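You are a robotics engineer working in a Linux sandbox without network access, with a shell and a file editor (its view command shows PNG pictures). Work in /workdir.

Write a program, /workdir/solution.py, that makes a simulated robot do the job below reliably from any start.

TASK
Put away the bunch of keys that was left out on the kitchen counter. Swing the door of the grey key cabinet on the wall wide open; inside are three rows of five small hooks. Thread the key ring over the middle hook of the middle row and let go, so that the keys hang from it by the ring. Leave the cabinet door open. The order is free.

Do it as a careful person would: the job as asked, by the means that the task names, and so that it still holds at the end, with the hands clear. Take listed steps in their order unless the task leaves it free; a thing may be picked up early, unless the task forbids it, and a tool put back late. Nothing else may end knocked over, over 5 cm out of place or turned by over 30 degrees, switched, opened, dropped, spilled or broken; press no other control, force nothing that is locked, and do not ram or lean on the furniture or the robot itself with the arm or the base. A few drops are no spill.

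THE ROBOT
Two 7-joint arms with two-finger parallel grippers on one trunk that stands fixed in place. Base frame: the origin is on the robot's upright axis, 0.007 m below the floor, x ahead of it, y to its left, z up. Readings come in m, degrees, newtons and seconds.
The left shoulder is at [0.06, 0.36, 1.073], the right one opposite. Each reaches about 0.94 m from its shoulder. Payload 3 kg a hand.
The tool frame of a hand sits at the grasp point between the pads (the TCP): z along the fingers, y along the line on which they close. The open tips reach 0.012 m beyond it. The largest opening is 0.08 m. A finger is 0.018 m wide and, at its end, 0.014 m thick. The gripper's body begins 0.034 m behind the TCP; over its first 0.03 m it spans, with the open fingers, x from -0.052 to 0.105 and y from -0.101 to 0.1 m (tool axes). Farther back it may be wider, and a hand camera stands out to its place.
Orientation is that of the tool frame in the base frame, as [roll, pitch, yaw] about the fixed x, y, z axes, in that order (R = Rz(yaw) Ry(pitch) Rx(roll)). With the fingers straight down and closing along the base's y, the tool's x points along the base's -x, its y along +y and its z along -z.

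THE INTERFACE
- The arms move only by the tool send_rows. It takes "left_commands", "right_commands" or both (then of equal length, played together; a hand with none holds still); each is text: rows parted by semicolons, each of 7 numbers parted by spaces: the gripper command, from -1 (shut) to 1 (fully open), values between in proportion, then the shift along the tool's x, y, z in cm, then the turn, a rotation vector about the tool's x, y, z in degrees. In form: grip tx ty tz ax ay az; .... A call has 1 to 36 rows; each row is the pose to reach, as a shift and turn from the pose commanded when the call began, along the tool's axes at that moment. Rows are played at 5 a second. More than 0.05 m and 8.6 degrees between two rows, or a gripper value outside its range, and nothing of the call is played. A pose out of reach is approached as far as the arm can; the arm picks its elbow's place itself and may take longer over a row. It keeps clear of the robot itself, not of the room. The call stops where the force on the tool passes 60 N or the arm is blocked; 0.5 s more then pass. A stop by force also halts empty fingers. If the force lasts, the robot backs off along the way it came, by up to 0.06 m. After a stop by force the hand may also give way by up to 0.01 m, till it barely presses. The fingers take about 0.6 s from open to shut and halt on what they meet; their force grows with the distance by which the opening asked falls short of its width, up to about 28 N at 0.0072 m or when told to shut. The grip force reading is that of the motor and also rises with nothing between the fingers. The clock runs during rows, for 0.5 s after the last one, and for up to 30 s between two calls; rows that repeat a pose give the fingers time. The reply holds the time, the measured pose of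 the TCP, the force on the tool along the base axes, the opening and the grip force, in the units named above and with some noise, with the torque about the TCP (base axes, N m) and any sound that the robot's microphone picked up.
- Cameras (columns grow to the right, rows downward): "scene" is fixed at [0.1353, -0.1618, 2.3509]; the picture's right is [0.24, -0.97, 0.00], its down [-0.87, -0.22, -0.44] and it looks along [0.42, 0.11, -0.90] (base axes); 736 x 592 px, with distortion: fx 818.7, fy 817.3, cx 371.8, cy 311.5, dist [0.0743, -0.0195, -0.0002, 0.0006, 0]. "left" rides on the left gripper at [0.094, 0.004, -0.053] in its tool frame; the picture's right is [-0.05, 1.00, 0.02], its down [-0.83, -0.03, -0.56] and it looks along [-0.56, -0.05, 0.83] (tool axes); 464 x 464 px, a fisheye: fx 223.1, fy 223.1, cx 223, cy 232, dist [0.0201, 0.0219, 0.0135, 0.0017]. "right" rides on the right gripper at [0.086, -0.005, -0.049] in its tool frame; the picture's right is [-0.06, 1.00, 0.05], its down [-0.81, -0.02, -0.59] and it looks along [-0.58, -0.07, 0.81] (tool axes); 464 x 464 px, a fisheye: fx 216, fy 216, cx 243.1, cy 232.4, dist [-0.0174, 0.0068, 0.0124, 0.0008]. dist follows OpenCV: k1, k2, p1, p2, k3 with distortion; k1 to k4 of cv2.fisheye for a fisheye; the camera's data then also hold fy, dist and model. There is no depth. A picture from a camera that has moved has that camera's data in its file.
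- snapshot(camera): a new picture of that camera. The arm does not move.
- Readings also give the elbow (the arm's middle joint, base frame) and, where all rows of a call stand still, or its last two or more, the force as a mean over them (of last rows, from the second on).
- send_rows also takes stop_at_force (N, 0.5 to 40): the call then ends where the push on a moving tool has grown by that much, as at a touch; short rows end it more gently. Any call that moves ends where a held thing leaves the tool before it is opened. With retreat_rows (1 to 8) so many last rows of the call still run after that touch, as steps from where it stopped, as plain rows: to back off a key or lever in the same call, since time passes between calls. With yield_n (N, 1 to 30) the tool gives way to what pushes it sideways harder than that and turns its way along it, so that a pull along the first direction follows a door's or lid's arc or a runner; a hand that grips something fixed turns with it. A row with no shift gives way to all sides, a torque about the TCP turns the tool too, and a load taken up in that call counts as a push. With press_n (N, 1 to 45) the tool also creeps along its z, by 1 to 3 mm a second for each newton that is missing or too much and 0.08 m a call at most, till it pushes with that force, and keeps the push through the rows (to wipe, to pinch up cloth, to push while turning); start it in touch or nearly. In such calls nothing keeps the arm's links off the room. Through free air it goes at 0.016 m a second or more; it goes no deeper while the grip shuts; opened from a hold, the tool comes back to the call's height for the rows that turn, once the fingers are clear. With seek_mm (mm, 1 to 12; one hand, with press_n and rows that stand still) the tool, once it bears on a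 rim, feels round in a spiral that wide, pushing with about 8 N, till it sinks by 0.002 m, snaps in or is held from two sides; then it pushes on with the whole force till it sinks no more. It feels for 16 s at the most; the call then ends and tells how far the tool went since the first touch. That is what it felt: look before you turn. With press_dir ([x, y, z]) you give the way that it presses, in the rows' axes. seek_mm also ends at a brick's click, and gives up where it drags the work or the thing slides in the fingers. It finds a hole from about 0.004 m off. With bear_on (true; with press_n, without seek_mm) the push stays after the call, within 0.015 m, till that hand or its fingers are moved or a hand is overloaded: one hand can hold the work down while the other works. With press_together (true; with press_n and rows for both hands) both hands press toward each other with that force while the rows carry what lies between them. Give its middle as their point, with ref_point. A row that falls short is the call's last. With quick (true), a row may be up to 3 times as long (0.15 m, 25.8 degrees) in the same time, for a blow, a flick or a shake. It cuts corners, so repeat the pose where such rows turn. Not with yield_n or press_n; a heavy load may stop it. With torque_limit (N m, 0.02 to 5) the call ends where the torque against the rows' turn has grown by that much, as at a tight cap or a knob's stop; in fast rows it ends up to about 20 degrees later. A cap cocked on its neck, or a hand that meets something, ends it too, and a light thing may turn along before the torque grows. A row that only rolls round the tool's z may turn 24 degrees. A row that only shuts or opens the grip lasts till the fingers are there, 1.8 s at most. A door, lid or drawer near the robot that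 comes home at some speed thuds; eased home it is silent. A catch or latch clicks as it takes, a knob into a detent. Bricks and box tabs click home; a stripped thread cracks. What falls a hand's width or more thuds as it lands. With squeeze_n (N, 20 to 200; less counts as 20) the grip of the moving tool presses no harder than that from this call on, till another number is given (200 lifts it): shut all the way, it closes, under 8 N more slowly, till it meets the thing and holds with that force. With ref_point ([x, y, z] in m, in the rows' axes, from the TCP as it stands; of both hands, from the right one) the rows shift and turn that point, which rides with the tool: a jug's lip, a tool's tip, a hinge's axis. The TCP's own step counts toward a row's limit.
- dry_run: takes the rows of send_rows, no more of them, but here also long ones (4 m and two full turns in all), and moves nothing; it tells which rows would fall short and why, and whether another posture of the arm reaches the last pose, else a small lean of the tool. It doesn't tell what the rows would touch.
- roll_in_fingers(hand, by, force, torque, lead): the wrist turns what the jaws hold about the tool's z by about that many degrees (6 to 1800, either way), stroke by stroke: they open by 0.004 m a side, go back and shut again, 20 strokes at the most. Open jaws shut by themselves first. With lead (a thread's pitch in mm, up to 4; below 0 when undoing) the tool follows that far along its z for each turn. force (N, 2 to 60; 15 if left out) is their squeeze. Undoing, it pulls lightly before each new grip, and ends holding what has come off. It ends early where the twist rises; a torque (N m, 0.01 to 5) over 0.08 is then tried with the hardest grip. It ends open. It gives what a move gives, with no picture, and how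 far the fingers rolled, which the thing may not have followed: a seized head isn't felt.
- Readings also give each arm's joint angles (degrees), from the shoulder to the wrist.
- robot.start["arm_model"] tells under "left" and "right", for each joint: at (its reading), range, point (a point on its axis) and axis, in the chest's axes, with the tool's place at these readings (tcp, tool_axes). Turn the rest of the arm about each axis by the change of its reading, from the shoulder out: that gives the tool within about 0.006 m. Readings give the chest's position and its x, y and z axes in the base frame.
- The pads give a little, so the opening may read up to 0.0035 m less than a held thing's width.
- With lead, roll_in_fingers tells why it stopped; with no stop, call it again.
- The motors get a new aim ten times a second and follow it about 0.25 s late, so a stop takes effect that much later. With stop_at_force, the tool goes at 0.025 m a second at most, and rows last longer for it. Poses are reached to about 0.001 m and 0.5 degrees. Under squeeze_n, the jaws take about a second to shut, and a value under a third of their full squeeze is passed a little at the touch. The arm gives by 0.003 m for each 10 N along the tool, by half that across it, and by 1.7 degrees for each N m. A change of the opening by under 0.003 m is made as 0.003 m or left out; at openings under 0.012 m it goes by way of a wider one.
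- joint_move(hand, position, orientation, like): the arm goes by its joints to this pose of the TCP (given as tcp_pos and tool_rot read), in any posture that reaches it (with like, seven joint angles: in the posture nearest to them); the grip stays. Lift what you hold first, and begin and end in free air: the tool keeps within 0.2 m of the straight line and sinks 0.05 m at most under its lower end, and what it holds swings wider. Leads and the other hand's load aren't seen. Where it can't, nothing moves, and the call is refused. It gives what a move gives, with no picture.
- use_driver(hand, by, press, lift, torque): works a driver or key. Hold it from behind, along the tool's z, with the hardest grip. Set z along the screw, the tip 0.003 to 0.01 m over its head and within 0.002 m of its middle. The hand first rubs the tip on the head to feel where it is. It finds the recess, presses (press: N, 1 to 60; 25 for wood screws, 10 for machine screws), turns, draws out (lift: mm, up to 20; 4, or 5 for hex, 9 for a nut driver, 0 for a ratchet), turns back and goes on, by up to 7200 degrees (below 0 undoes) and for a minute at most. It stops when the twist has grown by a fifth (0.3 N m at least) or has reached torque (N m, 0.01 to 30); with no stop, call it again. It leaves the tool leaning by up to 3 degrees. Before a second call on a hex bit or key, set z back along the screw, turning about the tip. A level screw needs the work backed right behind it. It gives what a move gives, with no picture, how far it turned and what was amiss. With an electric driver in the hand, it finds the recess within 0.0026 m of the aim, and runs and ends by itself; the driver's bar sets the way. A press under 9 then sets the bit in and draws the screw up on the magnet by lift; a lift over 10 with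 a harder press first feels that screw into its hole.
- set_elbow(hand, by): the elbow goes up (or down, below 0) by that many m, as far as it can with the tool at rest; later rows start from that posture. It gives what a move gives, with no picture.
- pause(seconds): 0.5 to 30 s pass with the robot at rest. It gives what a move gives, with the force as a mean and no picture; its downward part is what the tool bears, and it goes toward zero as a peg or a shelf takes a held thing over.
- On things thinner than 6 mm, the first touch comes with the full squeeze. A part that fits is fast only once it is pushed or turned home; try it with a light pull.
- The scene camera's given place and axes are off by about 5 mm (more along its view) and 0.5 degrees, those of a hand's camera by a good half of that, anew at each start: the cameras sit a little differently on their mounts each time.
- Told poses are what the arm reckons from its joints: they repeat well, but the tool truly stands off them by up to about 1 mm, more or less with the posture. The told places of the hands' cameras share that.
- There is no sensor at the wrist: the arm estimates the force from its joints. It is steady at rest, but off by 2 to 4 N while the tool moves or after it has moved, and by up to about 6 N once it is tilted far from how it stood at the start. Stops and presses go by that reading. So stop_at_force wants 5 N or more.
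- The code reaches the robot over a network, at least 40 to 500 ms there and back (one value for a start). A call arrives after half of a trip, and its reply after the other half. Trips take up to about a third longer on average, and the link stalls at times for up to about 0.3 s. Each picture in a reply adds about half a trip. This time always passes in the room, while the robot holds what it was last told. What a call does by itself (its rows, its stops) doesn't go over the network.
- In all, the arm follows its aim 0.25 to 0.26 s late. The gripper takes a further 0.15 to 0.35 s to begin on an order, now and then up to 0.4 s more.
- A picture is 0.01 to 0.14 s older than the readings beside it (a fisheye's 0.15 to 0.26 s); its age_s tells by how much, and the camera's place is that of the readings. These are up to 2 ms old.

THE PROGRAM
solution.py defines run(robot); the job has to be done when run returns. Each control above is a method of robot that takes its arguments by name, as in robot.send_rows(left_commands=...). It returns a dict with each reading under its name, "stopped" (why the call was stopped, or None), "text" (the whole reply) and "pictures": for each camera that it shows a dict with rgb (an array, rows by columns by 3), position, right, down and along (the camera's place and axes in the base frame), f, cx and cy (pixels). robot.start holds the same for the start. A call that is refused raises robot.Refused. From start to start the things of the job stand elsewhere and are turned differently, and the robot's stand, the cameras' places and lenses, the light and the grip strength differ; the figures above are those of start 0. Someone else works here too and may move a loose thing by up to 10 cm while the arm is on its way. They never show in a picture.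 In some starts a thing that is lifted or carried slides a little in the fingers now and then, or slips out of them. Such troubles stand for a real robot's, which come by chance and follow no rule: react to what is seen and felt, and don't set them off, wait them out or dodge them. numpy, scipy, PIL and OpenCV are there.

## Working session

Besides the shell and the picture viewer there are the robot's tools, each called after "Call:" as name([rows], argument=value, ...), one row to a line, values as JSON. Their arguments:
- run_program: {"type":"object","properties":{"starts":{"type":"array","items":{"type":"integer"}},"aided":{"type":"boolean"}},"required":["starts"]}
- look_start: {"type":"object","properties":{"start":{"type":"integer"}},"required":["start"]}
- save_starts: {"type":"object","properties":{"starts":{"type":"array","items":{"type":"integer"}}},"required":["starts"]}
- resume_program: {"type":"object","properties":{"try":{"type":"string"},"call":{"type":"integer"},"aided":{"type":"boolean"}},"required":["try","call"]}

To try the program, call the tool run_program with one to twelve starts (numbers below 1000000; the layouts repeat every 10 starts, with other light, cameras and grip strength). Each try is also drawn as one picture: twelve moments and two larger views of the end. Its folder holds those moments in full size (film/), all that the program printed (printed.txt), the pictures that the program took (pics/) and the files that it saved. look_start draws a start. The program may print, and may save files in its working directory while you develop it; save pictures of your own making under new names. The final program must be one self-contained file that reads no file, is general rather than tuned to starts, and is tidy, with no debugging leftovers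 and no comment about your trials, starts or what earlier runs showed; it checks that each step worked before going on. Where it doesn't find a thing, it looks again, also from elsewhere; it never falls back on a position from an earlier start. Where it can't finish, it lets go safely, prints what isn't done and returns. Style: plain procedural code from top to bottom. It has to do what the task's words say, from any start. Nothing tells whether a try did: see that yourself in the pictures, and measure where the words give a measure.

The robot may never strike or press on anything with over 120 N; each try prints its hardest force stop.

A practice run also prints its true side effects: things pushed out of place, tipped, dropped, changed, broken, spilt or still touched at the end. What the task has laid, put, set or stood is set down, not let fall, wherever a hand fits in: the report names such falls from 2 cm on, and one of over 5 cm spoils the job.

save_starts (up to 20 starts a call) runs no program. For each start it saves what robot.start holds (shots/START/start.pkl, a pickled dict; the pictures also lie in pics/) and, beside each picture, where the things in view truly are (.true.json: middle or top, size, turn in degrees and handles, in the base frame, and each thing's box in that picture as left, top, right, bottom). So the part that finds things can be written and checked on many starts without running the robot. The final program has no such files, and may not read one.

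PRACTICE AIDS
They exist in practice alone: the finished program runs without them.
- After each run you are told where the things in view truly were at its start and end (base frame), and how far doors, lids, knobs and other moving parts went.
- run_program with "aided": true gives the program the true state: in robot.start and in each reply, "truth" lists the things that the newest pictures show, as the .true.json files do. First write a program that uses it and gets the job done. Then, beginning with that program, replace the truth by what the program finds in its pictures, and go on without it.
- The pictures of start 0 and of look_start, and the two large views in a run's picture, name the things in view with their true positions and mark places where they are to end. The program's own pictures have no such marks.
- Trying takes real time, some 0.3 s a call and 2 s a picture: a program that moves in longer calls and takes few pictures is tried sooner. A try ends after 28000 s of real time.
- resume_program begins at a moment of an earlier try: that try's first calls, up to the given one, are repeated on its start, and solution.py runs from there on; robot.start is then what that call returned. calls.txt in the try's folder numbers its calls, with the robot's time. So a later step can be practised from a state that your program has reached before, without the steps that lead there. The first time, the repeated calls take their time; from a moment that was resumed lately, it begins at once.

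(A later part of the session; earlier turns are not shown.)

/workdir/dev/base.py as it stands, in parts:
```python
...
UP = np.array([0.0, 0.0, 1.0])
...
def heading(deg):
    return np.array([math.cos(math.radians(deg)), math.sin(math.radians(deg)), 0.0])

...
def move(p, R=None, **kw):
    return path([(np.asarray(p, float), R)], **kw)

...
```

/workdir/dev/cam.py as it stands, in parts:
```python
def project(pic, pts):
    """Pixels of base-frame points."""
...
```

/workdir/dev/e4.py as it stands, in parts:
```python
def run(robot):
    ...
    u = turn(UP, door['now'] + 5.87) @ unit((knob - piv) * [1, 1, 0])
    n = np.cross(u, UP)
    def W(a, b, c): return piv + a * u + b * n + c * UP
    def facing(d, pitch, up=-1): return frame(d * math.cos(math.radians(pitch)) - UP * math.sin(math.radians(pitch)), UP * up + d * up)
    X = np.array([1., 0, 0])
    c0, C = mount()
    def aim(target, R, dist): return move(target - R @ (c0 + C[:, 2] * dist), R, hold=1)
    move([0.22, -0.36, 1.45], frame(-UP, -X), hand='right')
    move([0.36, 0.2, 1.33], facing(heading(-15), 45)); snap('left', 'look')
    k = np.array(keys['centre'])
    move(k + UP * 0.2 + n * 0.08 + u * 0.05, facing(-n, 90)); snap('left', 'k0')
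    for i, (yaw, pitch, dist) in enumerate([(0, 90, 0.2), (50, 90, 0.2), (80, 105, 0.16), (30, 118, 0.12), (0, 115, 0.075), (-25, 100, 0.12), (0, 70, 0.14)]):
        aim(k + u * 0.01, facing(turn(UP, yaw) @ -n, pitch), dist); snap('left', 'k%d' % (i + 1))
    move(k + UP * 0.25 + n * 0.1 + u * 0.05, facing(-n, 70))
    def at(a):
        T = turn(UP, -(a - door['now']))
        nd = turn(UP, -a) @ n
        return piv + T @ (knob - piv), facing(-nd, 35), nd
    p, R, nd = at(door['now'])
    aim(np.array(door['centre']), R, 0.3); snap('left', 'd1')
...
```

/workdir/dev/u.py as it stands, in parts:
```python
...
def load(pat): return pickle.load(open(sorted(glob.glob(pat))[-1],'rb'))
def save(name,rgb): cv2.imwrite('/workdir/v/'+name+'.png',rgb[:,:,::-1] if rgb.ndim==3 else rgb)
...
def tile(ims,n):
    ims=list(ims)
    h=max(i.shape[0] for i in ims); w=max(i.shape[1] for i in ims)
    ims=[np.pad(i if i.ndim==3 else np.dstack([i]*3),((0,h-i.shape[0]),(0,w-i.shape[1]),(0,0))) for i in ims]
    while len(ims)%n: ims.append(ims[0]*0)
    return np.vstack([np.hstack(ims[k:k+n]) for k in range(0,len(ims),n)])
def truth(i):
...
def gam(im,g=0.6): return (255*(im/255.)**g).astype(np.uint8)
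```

Call:
run_program(starts=[11,2,8,5], aided=true)

```text
start 11: the program crashed; ended at 25 s after 14 calls; force stops 0; side effects: blank plaque was pushed out of place; blank plaque is still touched; blank plaque does not stay where it was left; picture: runs/005_start11/film.png
truly, at the start (base frame, m): key cabinet door middle [0.707, -0.155, 1.297], turned to 0.0 degrees (shut 0.0, open 105.0); bunch of keys middle [0.669, 0.251, 0.935], turned 150.0 degrees
truly, at the end (base frame, m): key cabinet door middle [0.707, -0.155, 1.297], turned to 0.0 degrees (shut 0.0, open 105.0); bunch of keys middle [0.754, 0.172, 0.911], turned 179.0 degrees; blank pine plaque middle [0.673, 0.243, 0.946], turned -44.0 degrees; blank pine plaque middle [0.671, 0.245, 0.938], turned -44.0 degrees; blank pine plaque middle [0.668, 0.248, 0.932], turned 137.0 degrees; microwave door middle [0.808, 0.309, 1.058], turned to 0.0 degrees (shut 0.0, open 100.0); microwave stop button middle [0.952, 0.138, 0.957], slid to -0.0 (shut 0.0, open 0.002); microwave start button middle [0.982, 0.107, 0.957], slid to -0.0 (shut 0.0, open 0.002); microwave time dial middle [0.961, 0.116, 1.064], turned to -0.0 degrees (shut 0.0, open 330.0); microwave turntable middle [0.942, 0.429, 0.956], turned to 0.0 degrees (shut 0.0, open 90.0); coffee machine switch middle [0.684, 0.574, 0.926], turned to -7.0 degrees (shut -7.0, open 7.0); right counter cupboard door middle [0.728, 0.149, 0.512], turned to 0.0 degrees (shut 0.0, open 94.0); teaspoon middle [0.424, 0.539, 0.915], turned 76.0 degrees
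truly, parts that move: key cabinet door turns from 0 (shut) to 105 (open) degrees: 0 at the start, 0 to 0 on the way, 0 at the end; microwave door turns from 0 (shut) to 100 (open) degrees: 0 at the start, 0 to 0 on the way, 0 at the end; coffee machine switch turns from -7 (shut) to 7 (open) degrees: -7 at the start, -7 to -7 on the way, -7 at the end; microwave time dial turns from 0 (shut) to 330 (open) degrees: -0 at the start, -0 to -0 on the way, -0 at the end; microwave stop button slides from 0 (shut) to 2 (open) mm: -0 at the start, -0 to -0 on the way, -0 at the end; microwave turntable turns from 0 (shut) to 90 (open) degrees: 0 at the start, 0 to 0 on the way, 0 at the end; microwave start button slides from 0 (shut) to 2 (open) mm: -0 at the start, -0 to -0 on the way, -0 at the end; right counter cupboard door turns from 0 (shut) to 94 (open) degrees: 0 at the start, 0 to 0 on the way, 0 at the end
SHORT t 24.9 stop None p [0.6986, 0.2074, 0.9417] rot [176.1, -23.6, 136.1] F [11.9, 3.3, 31.9] open 0.08 0.2 q [37.1, 41.9, -27.0, 79.3, 2.6, 81.0, -32.1]
time: 24.9
left_tcp_pos: [0.6986, 0.2074, 0.9417]
left_tool_rot: [176.1, -23.6, 136.1]
left_wrist_force: [11.9, 3.3, 31.9]
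left_ft_torque: [1.01, -0.95, 0.01]
left_opening: 0.08
left_grip_force: 0.2
left_joint angles: [37.1, 41.9, -27.0, 79.3, 2.6, 81.0, -32.1]
left_elbow: [0.2948, 0.23, 1.2588]
rig
Traceback (most recent call last):
  File "solution.py", line 100, in run
    aim(k + u * 0.01, facing(turn(UP, yaw) @ -n, pitch), dist); snap('left', 'k%d' % (i + 1))
    ~~~^^^^^^^^^^^^^^^^^^^^^^^^^^^^^^^^^^^^^^^^^^^^^^^^^^^^^^^
  File "solution.py", line 94, in aim
    def aim(target, R, dist): return move(target - R @ (c0 + C[:, 2] * dist), R, hold=1)
                                     ~~~~^^^^^^^^^^^^^^^^^^^^^^^^^^^^^^^^^^^^^^^^^^^^^^^
  File "solution.py", line 64, in move
    return path([(np.asarray(p, float), R)], **kw)
  File "solution.py", line 60, in path
    if np.linalg.norm(pose(hand)[0] - part[-1][0]) > 0.008: show('SHORT', hand); print(r['text'][:300]); raise RuntimeError('short')
                                                                                                         ^^^^^^^^^^^^^^^^^^^^^^^^^^^
RuntimeError: short

start 2: the program crashed; ended at 17 s after 12 calls; force stops 0; side effects: microwave door is still touched; picture: runs/005_start2/film.png
truly, at the start (base frame, m): key cabinet door middle [0.714, -0.059, 1.301], turned to 14.3 degrees (shut 0.0, open 105.0); bunch of keys middle [0.737, 0.274, 0.938], turned -38.0 degrees; middle third key hook top [0.775, -0.119, 1.31], turned -133.0 degrees
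truly, at the end (base frame, m): key cabinet door middle [0.714, -0.059, 1.301], turned to 14.3 degrees (shut 0.0, open 105.0); bunch of keys middle [0.737, 0.274, 0.938], turned -38.0 degrees; middle third key hook top [0.775, -0.119, 1.31], turned -133.0 degrees; blank pine plaque middle [0.732, 0.272, 0.931], turned -54.0 degrees; blank pine plaque middle [0.732, 0.272, 0.923], turned -54.0 degrees; blank pine plaque middle [0.732, 0.272, 0.915], turned 126.0 degrees; microwave door middle [0.821, 0.38, 1.062], turned to -0.0 degrees (shut 0.0, open 100.0); microwave stop button middle [0.972, 0.216, 0.96], slid to -0.0 (shut 0.0, open 0.002); microwave time dial middle [0.982, 0.194, 1.068], turned to -0.0 degrees (shut 0.0, open 330.0); microwave start button middle [1.004, 0.186, 0.96], slid to -0.0 (shut 0.0, open 0.002); microwave turntable middle [0.952, 0.506, 0.959], turned to 0.0 degrees (shut 0.0, open 90.0); coffee machine switch middle [0.688, 0.64, 0.929], turned to -7.0 degrees (shut -7.0, open 7.0); teaspoon middle [0.521, 0.556, 0.918], turned 80.0 degrees
truly, parts that move: key cabinet door turns from 0 (shut) to 105 (open) degrees: 14.3 at the start, 14.3 to 14.3 on the way, 14.3 at the end; microwave door turns from 0 (shut) to 100 (open) degrees: 0 at the start, 0 to 0 on the way, -0 at the end; microwave time dial turns from 0 (shut) to 330 (open) degrees: -0 at the start, -0 to -0 on the way, -0 at the end; microwave stop button slides from 0 (shut) to 2 (open) mm: -0 at the start, -0 to -0 on the way, -0 at the end; coffee machine switch turns from -7 (shut) to 7 (open) degrees: -7 at the start, -7 to -7 on the way, -7 at the end; microwave turntable turns from 0 (shut) to 90 (open) degrees: 0 at the start, 0 to 0 on the way, 0 at the end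; microwave start button slides from 0 (shut) to 2 (open) mm: -0 at the start, -0 to -0 on the way, -0 at the end
SHORT t 17.2 stop None p [0.773, 0.2633, 0.9889] rot [177.7, -19.6, -168.5] F [-25.5, -8.2, -4.0] open 0.08 0.1 q [8.7, 63.7, -7.5, 27.9, 10.3, 108.1, 16.7]
time: 17.2
left_tcp_pos: [0.773, 0.2633, 0.9889]
left_tool_rot: [177.7, -19.6, -168.5]
left_wrist_force: [-25.5, -8.2, -4.0]
left_ft_torque: [0.55, -2.78, 1.63]
left_opening: 0.08
left_grip_force: 0.1
left_joint angles: [8.7, 63.7, -7.5, 27.9, 10.3, 108.1, 16.7]
left_elbow: [0.377, 0.3229, 1.1401]
l
Traceback (most recent call last):
  File "solution.py", line 100, in run
    aim(k + u * 0.01, facing(turn(UP, yaw) @ -n, pitch), dist); snap('left', 'k%d' % (i + 1))
    ~~~^^^^^^^^^^^^^^^^^^^^^^^^^^^^^^^^^^^^^^^^^^^^^^^^^^^^^^^
  File "solution.py", line 94, in aim
    def aim(target, R, dist): return move(target - R @ (c0 + C[:, 2] * dist), R, hold=1)
                                     ~~~~^^^^^^^^^^^^^^^^^^^^^^^^^^^^^^^^^^^^^^^^^^^^^^^
  File "solution.py", line 64, in move
    return path([(np.asarray(p, float), R)], **kw)
  File "solution.py", line 60, in path
    if np.linalg.norm(pose(hand)[0] - part[-1][0]) > 0.008: show('SHORT', hand); print(r['text'][:300]); raise RuntimeError('short')
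                                                                                                         ^^^^^^^^^^^^^^^^^^^^^^^^^^^
RuntimeError: short

start 8: the program crashed; ended at 15 s after 12 calls; force stops 1, the hardest at 117 N; side effects: microwave door is still touched; picture: runs/005_start8/film.png
truly, at the start (base frame, m): key cabinet door middle [0.627, 0.384, 1.307], turned to 18.4 degrees (shut 0.0, open 105.0); bunch of keys middle [0.534, 0.64, 0.945], turned -174.0 degrees; middle third key hook top [0.722, 0.376, 1.316], turned -92.0 degrees
truly, at the end (base frame, m): key cabinet door middle [0.627, 0.384, 1.307], turned to 18.4 degrees (shut 0.0, open 105.0); bunch of keys middle [0.534, 0.64, 0.945], turned -174.0 degrees; middle third key hook top [0.722, 0.376, 1.316], turned -92.0 degrees; blank pine plaque middle [0.533, 0.637, 0.937], turned 9.0 degrees; blank pine plaque middle [0.533, 0.637, 0.929], turned 8.0 degrees; blank pine plaque middle [0.533, 0.637, 0.921], turned -172.0 degrees; microwave stop button middle [0.652, 0.758, 0.967], slid to -0.0 (shut 0.0, open 0.002); microwave time dial middle [0.674, 0.748, 1.074], turned to -0.0 degrees (shut 0.0, open 330.0); microwave start button middle [0.696, 0.756, 0.967], slid to -0.0 (shut 0.0, open 0.002); microwave door middle [0.431, 0.784, 1.068], turned to -0.0 degrees (shut 0.0, open 100.0); microwave turntable middle [0.447, 0.964, 0.966], turned to 0.0 degrees (shut 0.0, open 90.0); teaspoon middle [0.204, 0.632, 0.925], turned -150.0 degrees
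truly, parts that move: key cabinet door turns from 0 (shut) to 105 (open) degrees: 18.4 at the start, 18.4 to 18.4 on the way, 18.4 at the end; microwave door turns from 0 (shut) to 100 (open) degrees: 0 at the start, 0 to 0 on the way, -0 at the end; microwave time dial turns from 0 (shut) to 330 (open) degrees: -0 at the start, -0 to -0 on the way, -0 at the end; microwave stop button slides from 0 (shut) to 2 (open) mm: -0 at the start, -0 to -0 on the way, -0 at the end; microwave start button slides from 0 (shut) to 2 (open) mm: -0 at the start, -0 to -0 on the way, -0 at the end; microwave turntable turns from 0 (shut) to 90 (open) degrees: 0 at the start, 0 to 0 on the way, 0 at the end
STOP t 14.9 stop stopped in row 3 (left hand): the force on the tool passed its limit at 117 N (the reading p [0.5571, 0.6571, 1.0221] rot [-176.6, -11.0, -109.4] F [-1.5, -3.4, -0.2] open 0.08 0.1 q [-6.3, 13.4, -29.2, 109.3, 17.0, 67.0, 27.9]
Traceback (most recent call last):
  File "solution.py", line 100, in run
    aim(k + u * 0.01, facing(turn(UP, yaw) @ -n, pitch), dist); snap('left', 'k%d' % (i + 1))
    ~~~^^^^^^^^^^^^^^^^^^^^^^^^^^^^^^^^^^^^^^^^^^^^^^^^^^^^^^^
  File "solution.py", line 94, in aim
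    def aim(target, R, dist): return move(target - R @ (c0 + C[:, 2] * dist), R, hold=1)
                                     ~~~~^^^^^^^^^^^^^^^^^^^^^^^^^^^^^^^^^^^^^^^^^^^^^^^
  File "solution.py", line 64, in move
    return path([(np.asarray(p, float), R)], **kw)
  File "solution.py", line 58, in path
    if 'stop_at_force' not in kw: show('STOP', hand); raise RuntimeError(r['stopped'])
                                                      ^^^^^^^^^^^^^^^^^^^^^^^^^^^^^^^^
RuntimeError: stopped in row 3 (left hand): the force on the tool passed its limit at 117 N (the readings are from after the stop); the commanded pose is now the measured one

start 5: the program crashed; ended at 17 s after 10 calls; force stops 0; side effects: none; picture: runs/005_start5/film.png
truly, at the start (base frame, m): key cabinet door middle [0.683, -0.109, 1.306], turned to 15.3 degrees (shut 0.0, open 105.0); bunch of keys middle [0.724, 0.248, 0.944], turned -34.0 degrees; middle third key hook top [0.739, -0.176, 1.315], turned -139.0 degrees
truly, at the end (base frame, m): key cabinet door middle [0.683, -0.109, 1.306], turned to 15.3 degrees (shut 0.0, open 105.0); bunch of keys middle [0.724, 0.248, 0.944], turned -34.0 degrees; middle third key hook top [0.739, -0.176, 1.315], turned -139.0 degrees; blank pine plaque middle [0.725, 0.244, 0.936], turned -48.0 degrees; blank pine plaque middle [0.725, 0.244, 0.928], turned -49.0 degrees; blank pine plaque middle [0.725, 0.244, 0.92], turned 131.0 degrees; microwave door middle [0.832, 0.317, 1.068], turned to -0.0 degrees (shut 0.0, open 100.0); microwave stop button middle [0.967, 0.138, 0.966], slid to -0.0 (shut 0.0, open 0.002); microwave time dial middle [0.975, 0.116, 1.073], turned to -0.0 degrees (shut 0.0, open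 330.0); microwave turntable middle [0.974, 0.429, 0.965], turned to 0.0 degrees (shut 0.0, open 90.0); microwave start button middle [0.996, 0.105, 0.966], slid to -0.0 (shut 0.0, open 0.002); coffee machine switch middle [0.724, 0.588, 0.935], turned to -7.0 degrees (shut -7.0, open 7.0); teaspoon middle [0.555, 0.521, 0.924], turned 149.0 degrees; coffee jug middle [0.727, 0.668, 1.022], turned -138.0 degrees
truly, parts that move: key cabinet door turns from 0 (shut) to 105 (open) degrees: 15.3 at the start, 15.3 to 15.3 on the way, 15.3 at the end; microwave door turns from 0 (shut) to 100 (open) degrees: 0 at the start, 0 to 0 on the way, -0 at the end; microwave time dial turns from 0 (shut) to 330 (open) degrees: -0 at the start, -0 to -0 on the way, -0 at the end; coffee machine switch turns from -7 (shut) to 7 (open) degrees: -7 at the start, -7 to -7 on the way, -7 at the end; microwave stop button slides from 0 (shut) to 2 (open) mm: -0 at the start, -0 to -0 on the way, -0 at the end; microwave turntable turns from 0 (shut) to 90 (open) degrees: 0 at the start, 0 to 0 on the way, 0 at the end; microwave start button slides from 0 (shut) to 2 (open) mm: -0 at the start, -0 to -0 on the way, -0 at the end
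STOP t 16.5 stop stopped in row 6 (left hand): the arm was blocked; the commanded pose is now the measured  p [0.7407, 0.2605, 1.0237] rot [-180.0, -14.6, -148.7] F [1.0, 0.9, 0.8] open 0.0799 0.1 q [22.8, 38.2, -25.0, 71.4, 23.0, 86.5, 28.2]
Traceback (most recent call last):
  File "solution.py", line 100, in run
    aim(k + u * 0.01, facing(turn(UP, yaw) @ -n, pitch), dist); snap('left', 'k%d' % (i + 1))
    ~~~^^^^^^^^^^^^^^^^^^^^^^^^^^^^^^^^^^^^^^^^^^^^^^^^^^^^^^^
  File "solution.py", line 94, in aim
    def aim(target, R, dist): return move(target - R @ (c0 + C[:, 2] * dist), R, hold=1)
                                     ~~~~^^^^^^^^^^^^^^^^^^^^^^^^^^^^^^^^^^^^^^^^^^^^^^^
  File "solution.py", line 64, in move
    return path([(np.asarray(p, float), R)], **kw)
  File "solution.py", line 58, in path
    if 'stop_at_force' not in kw: show('STOP', hand); raise RuntimeError(r['stopped'])
                                                      ^^^^^^^^^^^^^^^^^^^^^^^^^^^^^^^^
RuntimeError: stopped in row 6 (left hand): the arm was blocked; the commanded pose is now the measured one
```

```bash
cd /workdir; cat > /tmp/a.py <<'EOF'
exec(open('/workdir/dev/u.py').read())
D={1:[[0.808, 0.309, 1.058],[0.952, 0.138, 0.957],[0.961, 0.116, 1.064],[0.684, 0.574, 0.926],[0.424, 0.539, 0.915]],
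2:[[0.821, 0.38, 1.062],[0.972, 0.216, 0.96],[0.982, 0.194, 1.068],[0.688, 0.64, 0.929],[0.521, 0.556, 0.918]],
8:[[0.431, 0.784, 1.068],[0.652, 0.758, 0.967],[0.674, 0.748, 1.074],[0.204, 0.632, 0.925]],
5:[[0.832, 0.317, 1.068],[0.967, 0.138, 0.966],[0.975, 0.116, 1.073],[0.724, 0.588, 0.935],[0.555, 0.521, 0.924]]}
for i,P in D.items():
    T=truth(i); B=np.array([T['u'],T['n'],UP]); print(i,math.degrees(math.atan2(T['u'][1],T['u'][0])),*[B@(np.array(p)-T['piv']) for p in P])
def box(im,pic,T,lo,hi,col):
    B=np.array([T['u'],T['n'],UP]); import itertools
    C=np.array(list(itertools.product(*zip(lo,hi))))
    for a,b in itertools.combinations(C,2):
        if (a!=b).sum()==1:
            px=project(pic,T['piv']+np.linspace(a,b,20)@B)
            cv2.polylines(im,[np.int32(np.clip(px,-3000,3000)*16)],False,col,1,cv2.LINE_AA,4)
ims=[]
for i in (0,3,11,10,19,6):
    T=truth(i); pic=pickle.load(open(f'shots/{i}/start.pkl','rb'))['pictures']['scene']; im=gam(pic['rgb'],.7)
    box(im,pic,T,(-0.6,-0.04,-0.387),(-0.243,0.44,-0.10),(0,255,0))
    box(im,pic,T,(-0.243,0.06,-0.34),(-0.203,0.085,-0.14),(255,255,0))
    box(im,pic,T,(-0.65,-0.085,-0.42),(-0.035,1.0,-0.387),(0,255,255))
    box(im,pic,T,(0,-0.085,-0.18),(0.3,-0.012,0.18),(255,0,255))
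    box(im,pic,T,(-0.65,-0.085,0.14),(-0.32,1,0.8),(255,0,0))
    ims.append(im)
save('a',tile(ims,3))
EOF
python3 /tmp/a.py
```

```text
1 -135.191481654597 [-0.2481  0.2511 -0.24  ] [-0.2297  0.0283 -0.341 ] [-0.2206  0.0064 -0.234 ] [-0.3468  0.5265 -0.372 ] [-0.1377  0.6849 -0.383 ]
2 -132.9653588416927 [-0.2467  0.2516 -0.239 ] [-0.2296  0.0293 -0.341 ] [-0.2203  0.007  -0.233 ] [-0.3463  0.5261 -0.372 ] [-0.171   0.5911 -0.383 ]
8 -92.09615479642889 [-0.248   0.2512 -0.24  ] [-0.2301  0.0294 -0.341 ] [-0.2209  0.0071 -0.234 ] [-0.0878  0.4725 -0.383 ]
5 -138.32923154226933 [-0.2481  0.2517 -0.238 ] [-0.23    0.0283 -0.34  ] [-0.2213  0.0065 -0.233 ] [-0.3476  0.526  -0.371 ] [-0.1769  0.5883 -0.382 ]
```

View /workdir/v/a.png

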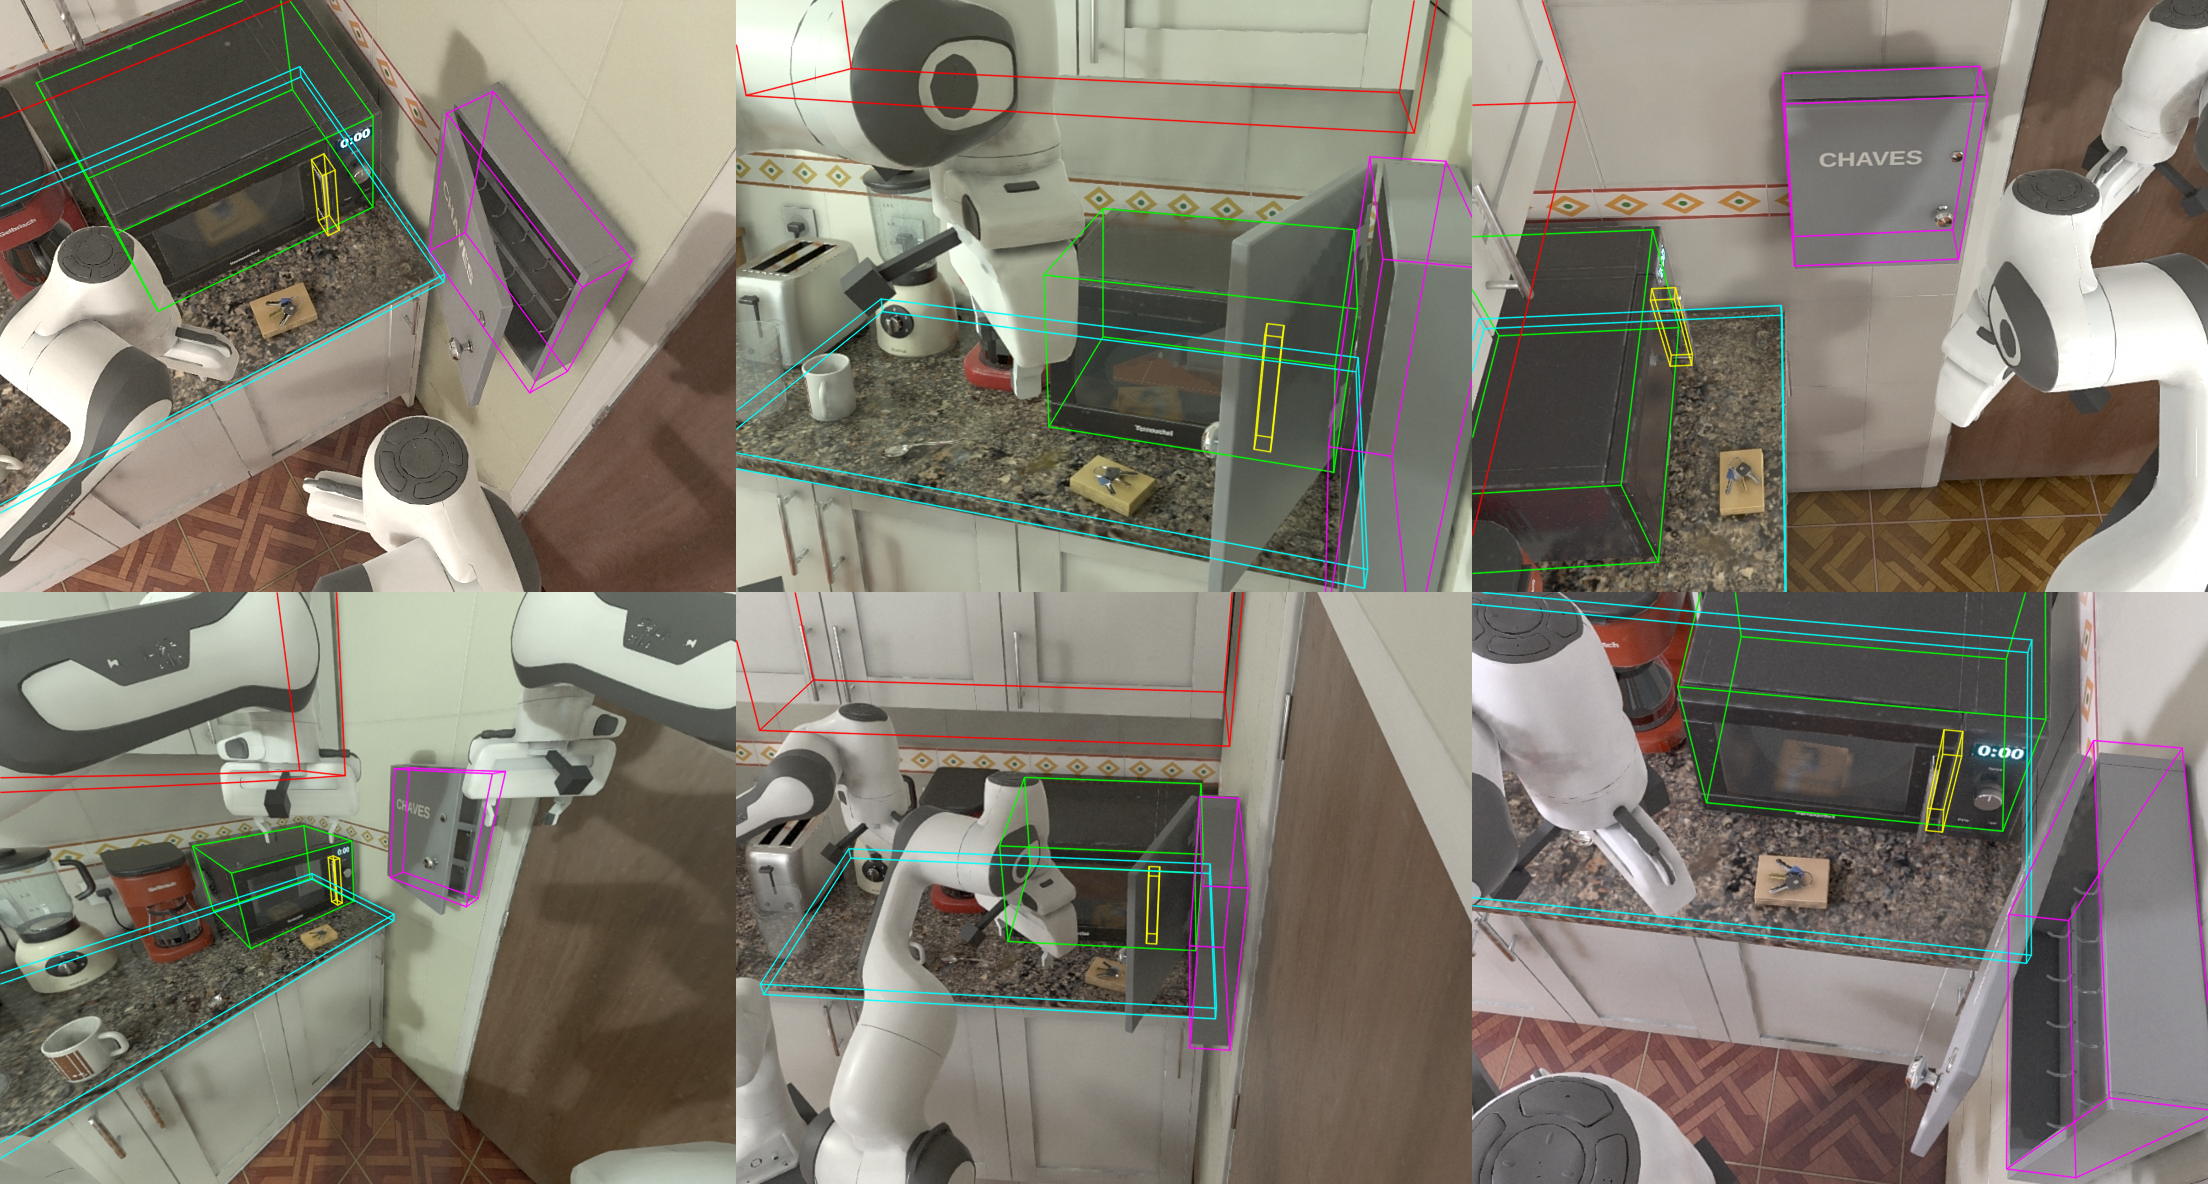

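```bash
cd /workdir; cat > /tmp/a.py <<'EOF'
exec(open('/workdir/dev/u.py').read())
ims=[]
for s,ts in ((11,['look','k0','k1','k2','k3','k4']),(2,['look','k3']),(8,['look','k3']),(5,['look','k2'])):
    for t in ts:
        ims.append(gam(load(f'runs/005_start{s}/snap*_{t}.pkl')['pic']['rgb'],.7))
save('a',tile(ims,4))
for i in range(10):
    T=truth(i); B=np.array([T['u'],T['n'],UP]); yaw=math.degrees(math.atan2(T['u'][1],T['u'][0]))
    print(i,round(yaw,1),T['now'],'keys',B@(T['keys']['centre']-T['piv']),round((T['keys']['yaw']-yaw+90+180)%360-180),'hook',B@(T['hook']['top']-T['piv']) if 'hook' in T else None,'Lsh',B@([.06,.36,1.073]-T['piv']),'Rsh',B@([.06,-.36,1.073]-T['piv']))
EOF
python3 /tmp/a.py
```

```text
0 -135.9 18.2 keys [-0.1018  0.2384 -0.362 ] 0 hook [ 0.1491 -0.0546  0.009 ] Lsh [ 0.2574  0.8561 -0.234 ] Rsh [ 0.7589  0.3395 -0.234 ]
1 -135.2 0.0 keys [-0.1086  0.308  -0.363 ] 15 hook None Lsh [ 0.2467  0.8145 -0.225 ] Rsh [ 0.7541  0.3037 -0.225 ]
2 -133.0 14.3 keys [-0.1119  0.2408 -0.363 ] -175 hook [ 0.1498 -0.0548  0.009 ] Lsh [ 0.2866  0.7949 -0.228 ] Rsh [ 0.8135  0.3041 -0.228 ]
3 -128.4 19.4 keys [-0.1089  0.2942 -0.363 ] 154 hook None Lsh [ 0.2064  0.8085 -0.221 ] Rsh [ 0.7709  0.3616 -0.221 ]
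4 -141.0 0.0 keys [-0.1197  0.2814 -0.362 ] -5 hook [ 0.1492 -0.0555  0.009 ] Lsh [ 0.2409  0.8911 -0.233 ] Rsh [ 0.694   0.3316 -0.233 ]
5 -138.3 15.3 keys [-0.1216  0.272  -0.362 ] -166 hook [ 0.1491 -0.0547  0.009 ] Lsh [ 0.2999  0.7971 -0.233 ] Rsh [ 0.7786  0.2593 -0.233 ]
6 -137.7 16.6 keys [-0.1238  0.282  -0.363 ] -2 hook [ 0.1496 -0.0546  0.008 ] Lsh [ 0.2682  0.7963 -0.218 ] Rsh [ 0.7524  0.2634 -0.218 ]
7 -133.6 0.0 keys [-0.0914  0.1244 -0.362 ] -2 hook [ 0.1499 -0.0543  0.009 ] Lsh [ 0.1905  0.8322 -0.232 ] Rsh [ 0.7119  0.3356 -0.232 ]
8 -92.1 18.4 keys [-0.1078  0.143  -0.363 ] 8 hook [ 0.1491 -0.0545  0.008 ] Lsh [ 0.1893  0.6065 -0.235 ] Rsh [ 0.9088  0.5801 -0.235 ]
9 -138.7 20.4 keys [-0.1078  0.1622 -0.362 ] -13 hook [ 0.1495 -0.0551  0.009 ] Lsh [ 0.2803  0.869  -0.234 ] Rsh [ 0.7554  0.3279 -0.234 ]
```

View /workdir/v/a.png

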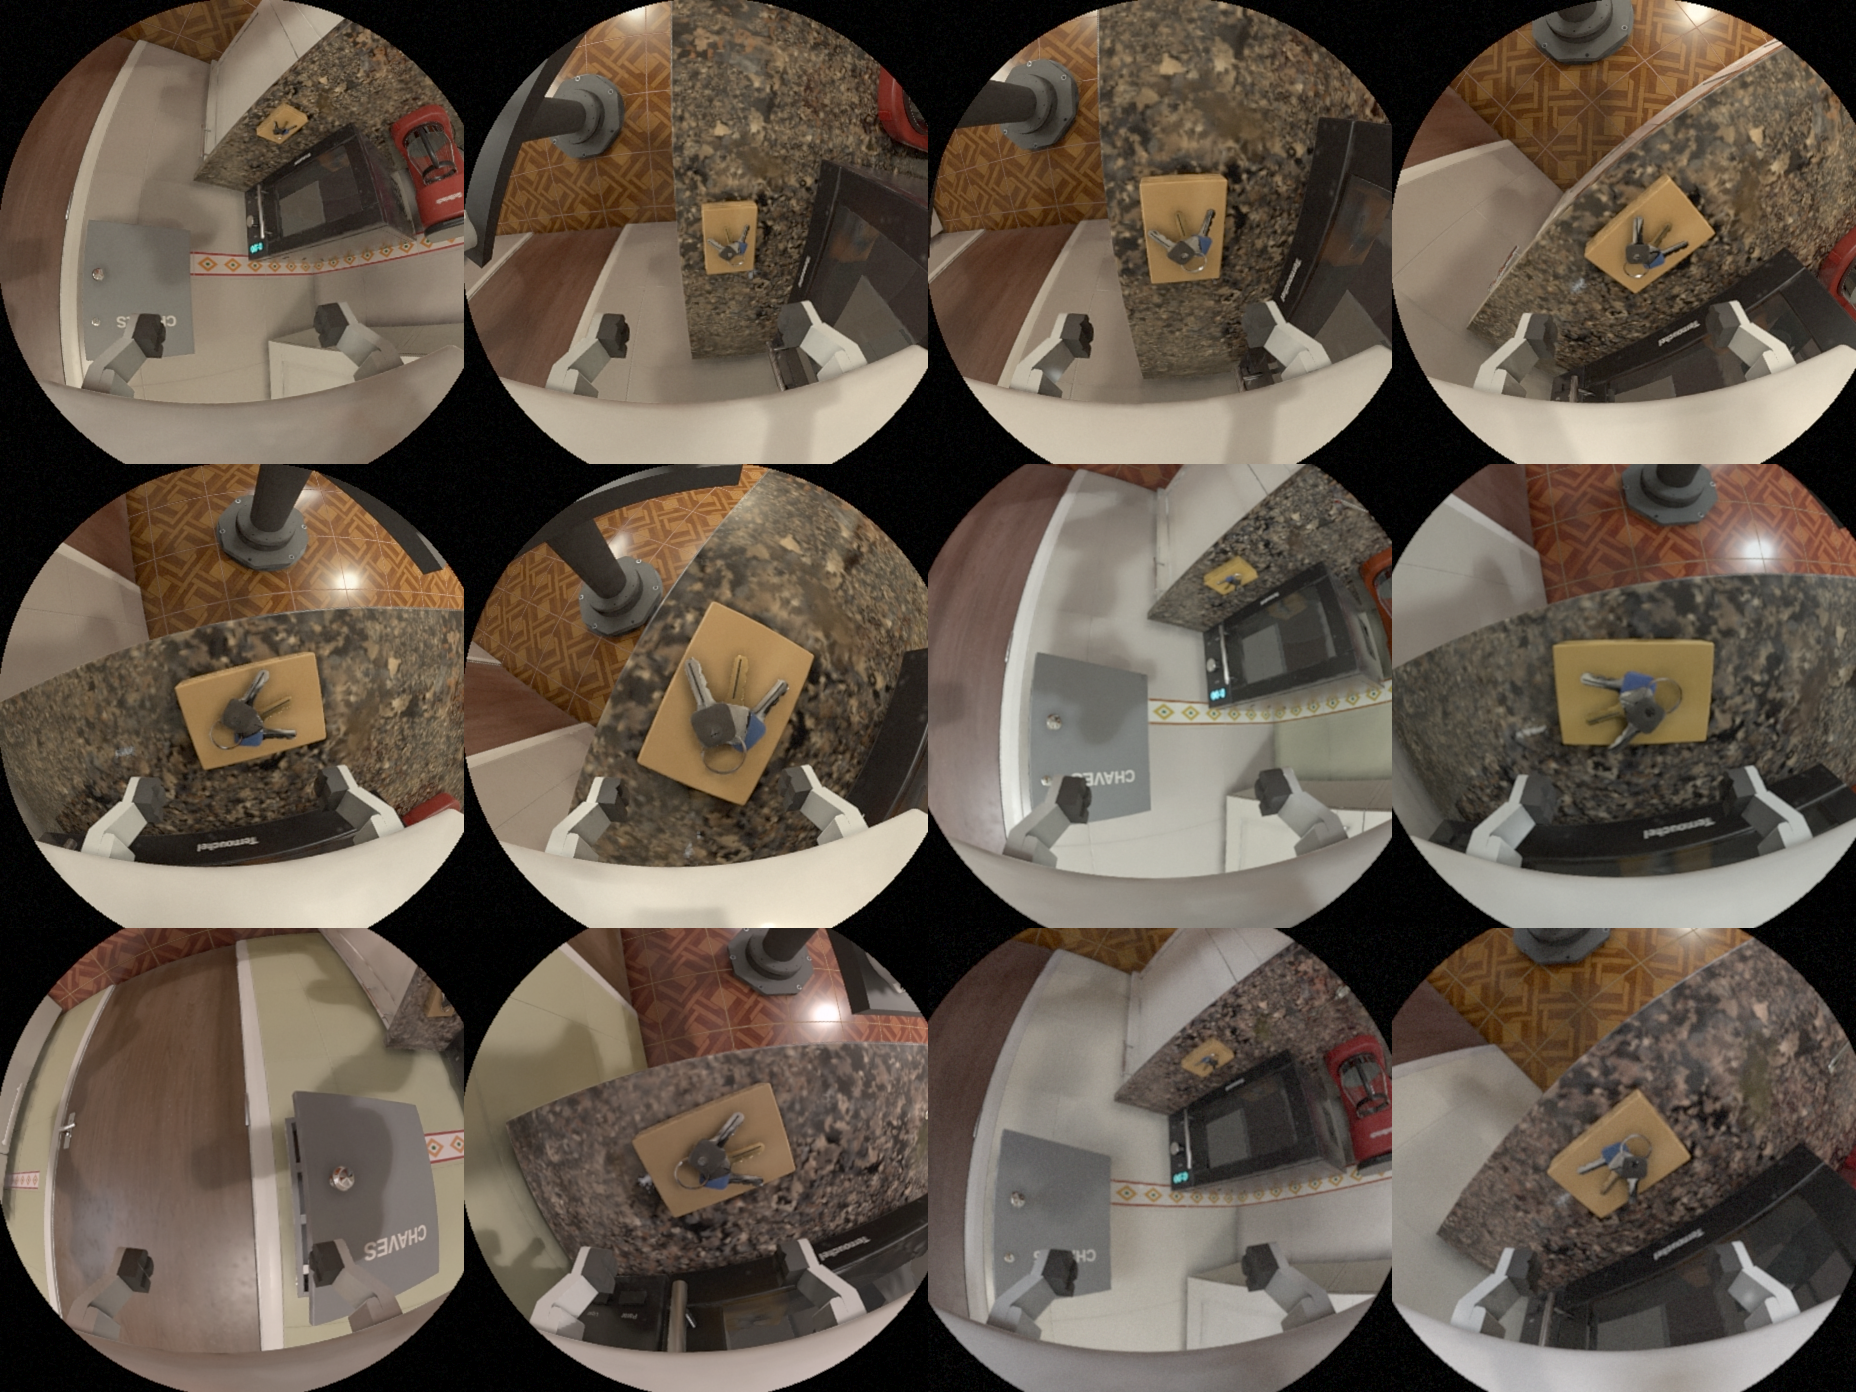

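```bash
cd /workdir; python3 - <<'EOF'
s=open('dev/e4.py').read()
s=s.replace("""    def aim(target, R, dist): return move(target - R @ (c0 + C[:, 2] * dist), R, hold=1)
""","""    HP = np.array([(x, y, z) for x in (-.035, .035) for y in (-.102, .102) for z in (-.034, -.1)] + [(x, y, .012) for x in (-.01, .01) for y in (-.055, .055)] + [(x, y, z) for x in (.07, .115) for y in (-.025, .025) for z in (-.03, -.08)] + [(x, y, z) for x in (-.05, .05) for y in (-.06, .06) for z in (-.15, -.29)])
    def aim(target, R, dist):
        p = target - R @ (c0 + C[:, 2] * dist)
        Q = p + HP @ R.T - piv
        p = p + u * max(0, -0.21 - (Q @ u).min()) + UP * max(0, -0.345 - Q[:, 2].min())
        return move(p, R, hold=1, step=0.025, ang=6)
""")
s=s.replace("[(0, 90, 0.2), (50, 90, 0.2), (80, 105, 0.16), (30, 118, 0.12), (0, 115, 0.075), (-25, 100, 0.12), (0, 70, 0.14)]","[(0, 90, 0.2), (45, 90, 0.2), (80, 90, 0.16), (40, 100, 0.13), (0, 115, 0.09), (0, 95, 0.085), (-30, 100, 0.12), (0, 70, 0.14)]")
s=s.replace("facing(heading(-15), 45)","facing(heading(-15), 30)").replace("[0.36, 0.2, 1.33]","[0.38, 0.2, 1.38]")
open('dev/e4.py','w').write(s)
EOF
cat dev/base.py dev/e4.py > solution.py
```

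```text
(no output)
```

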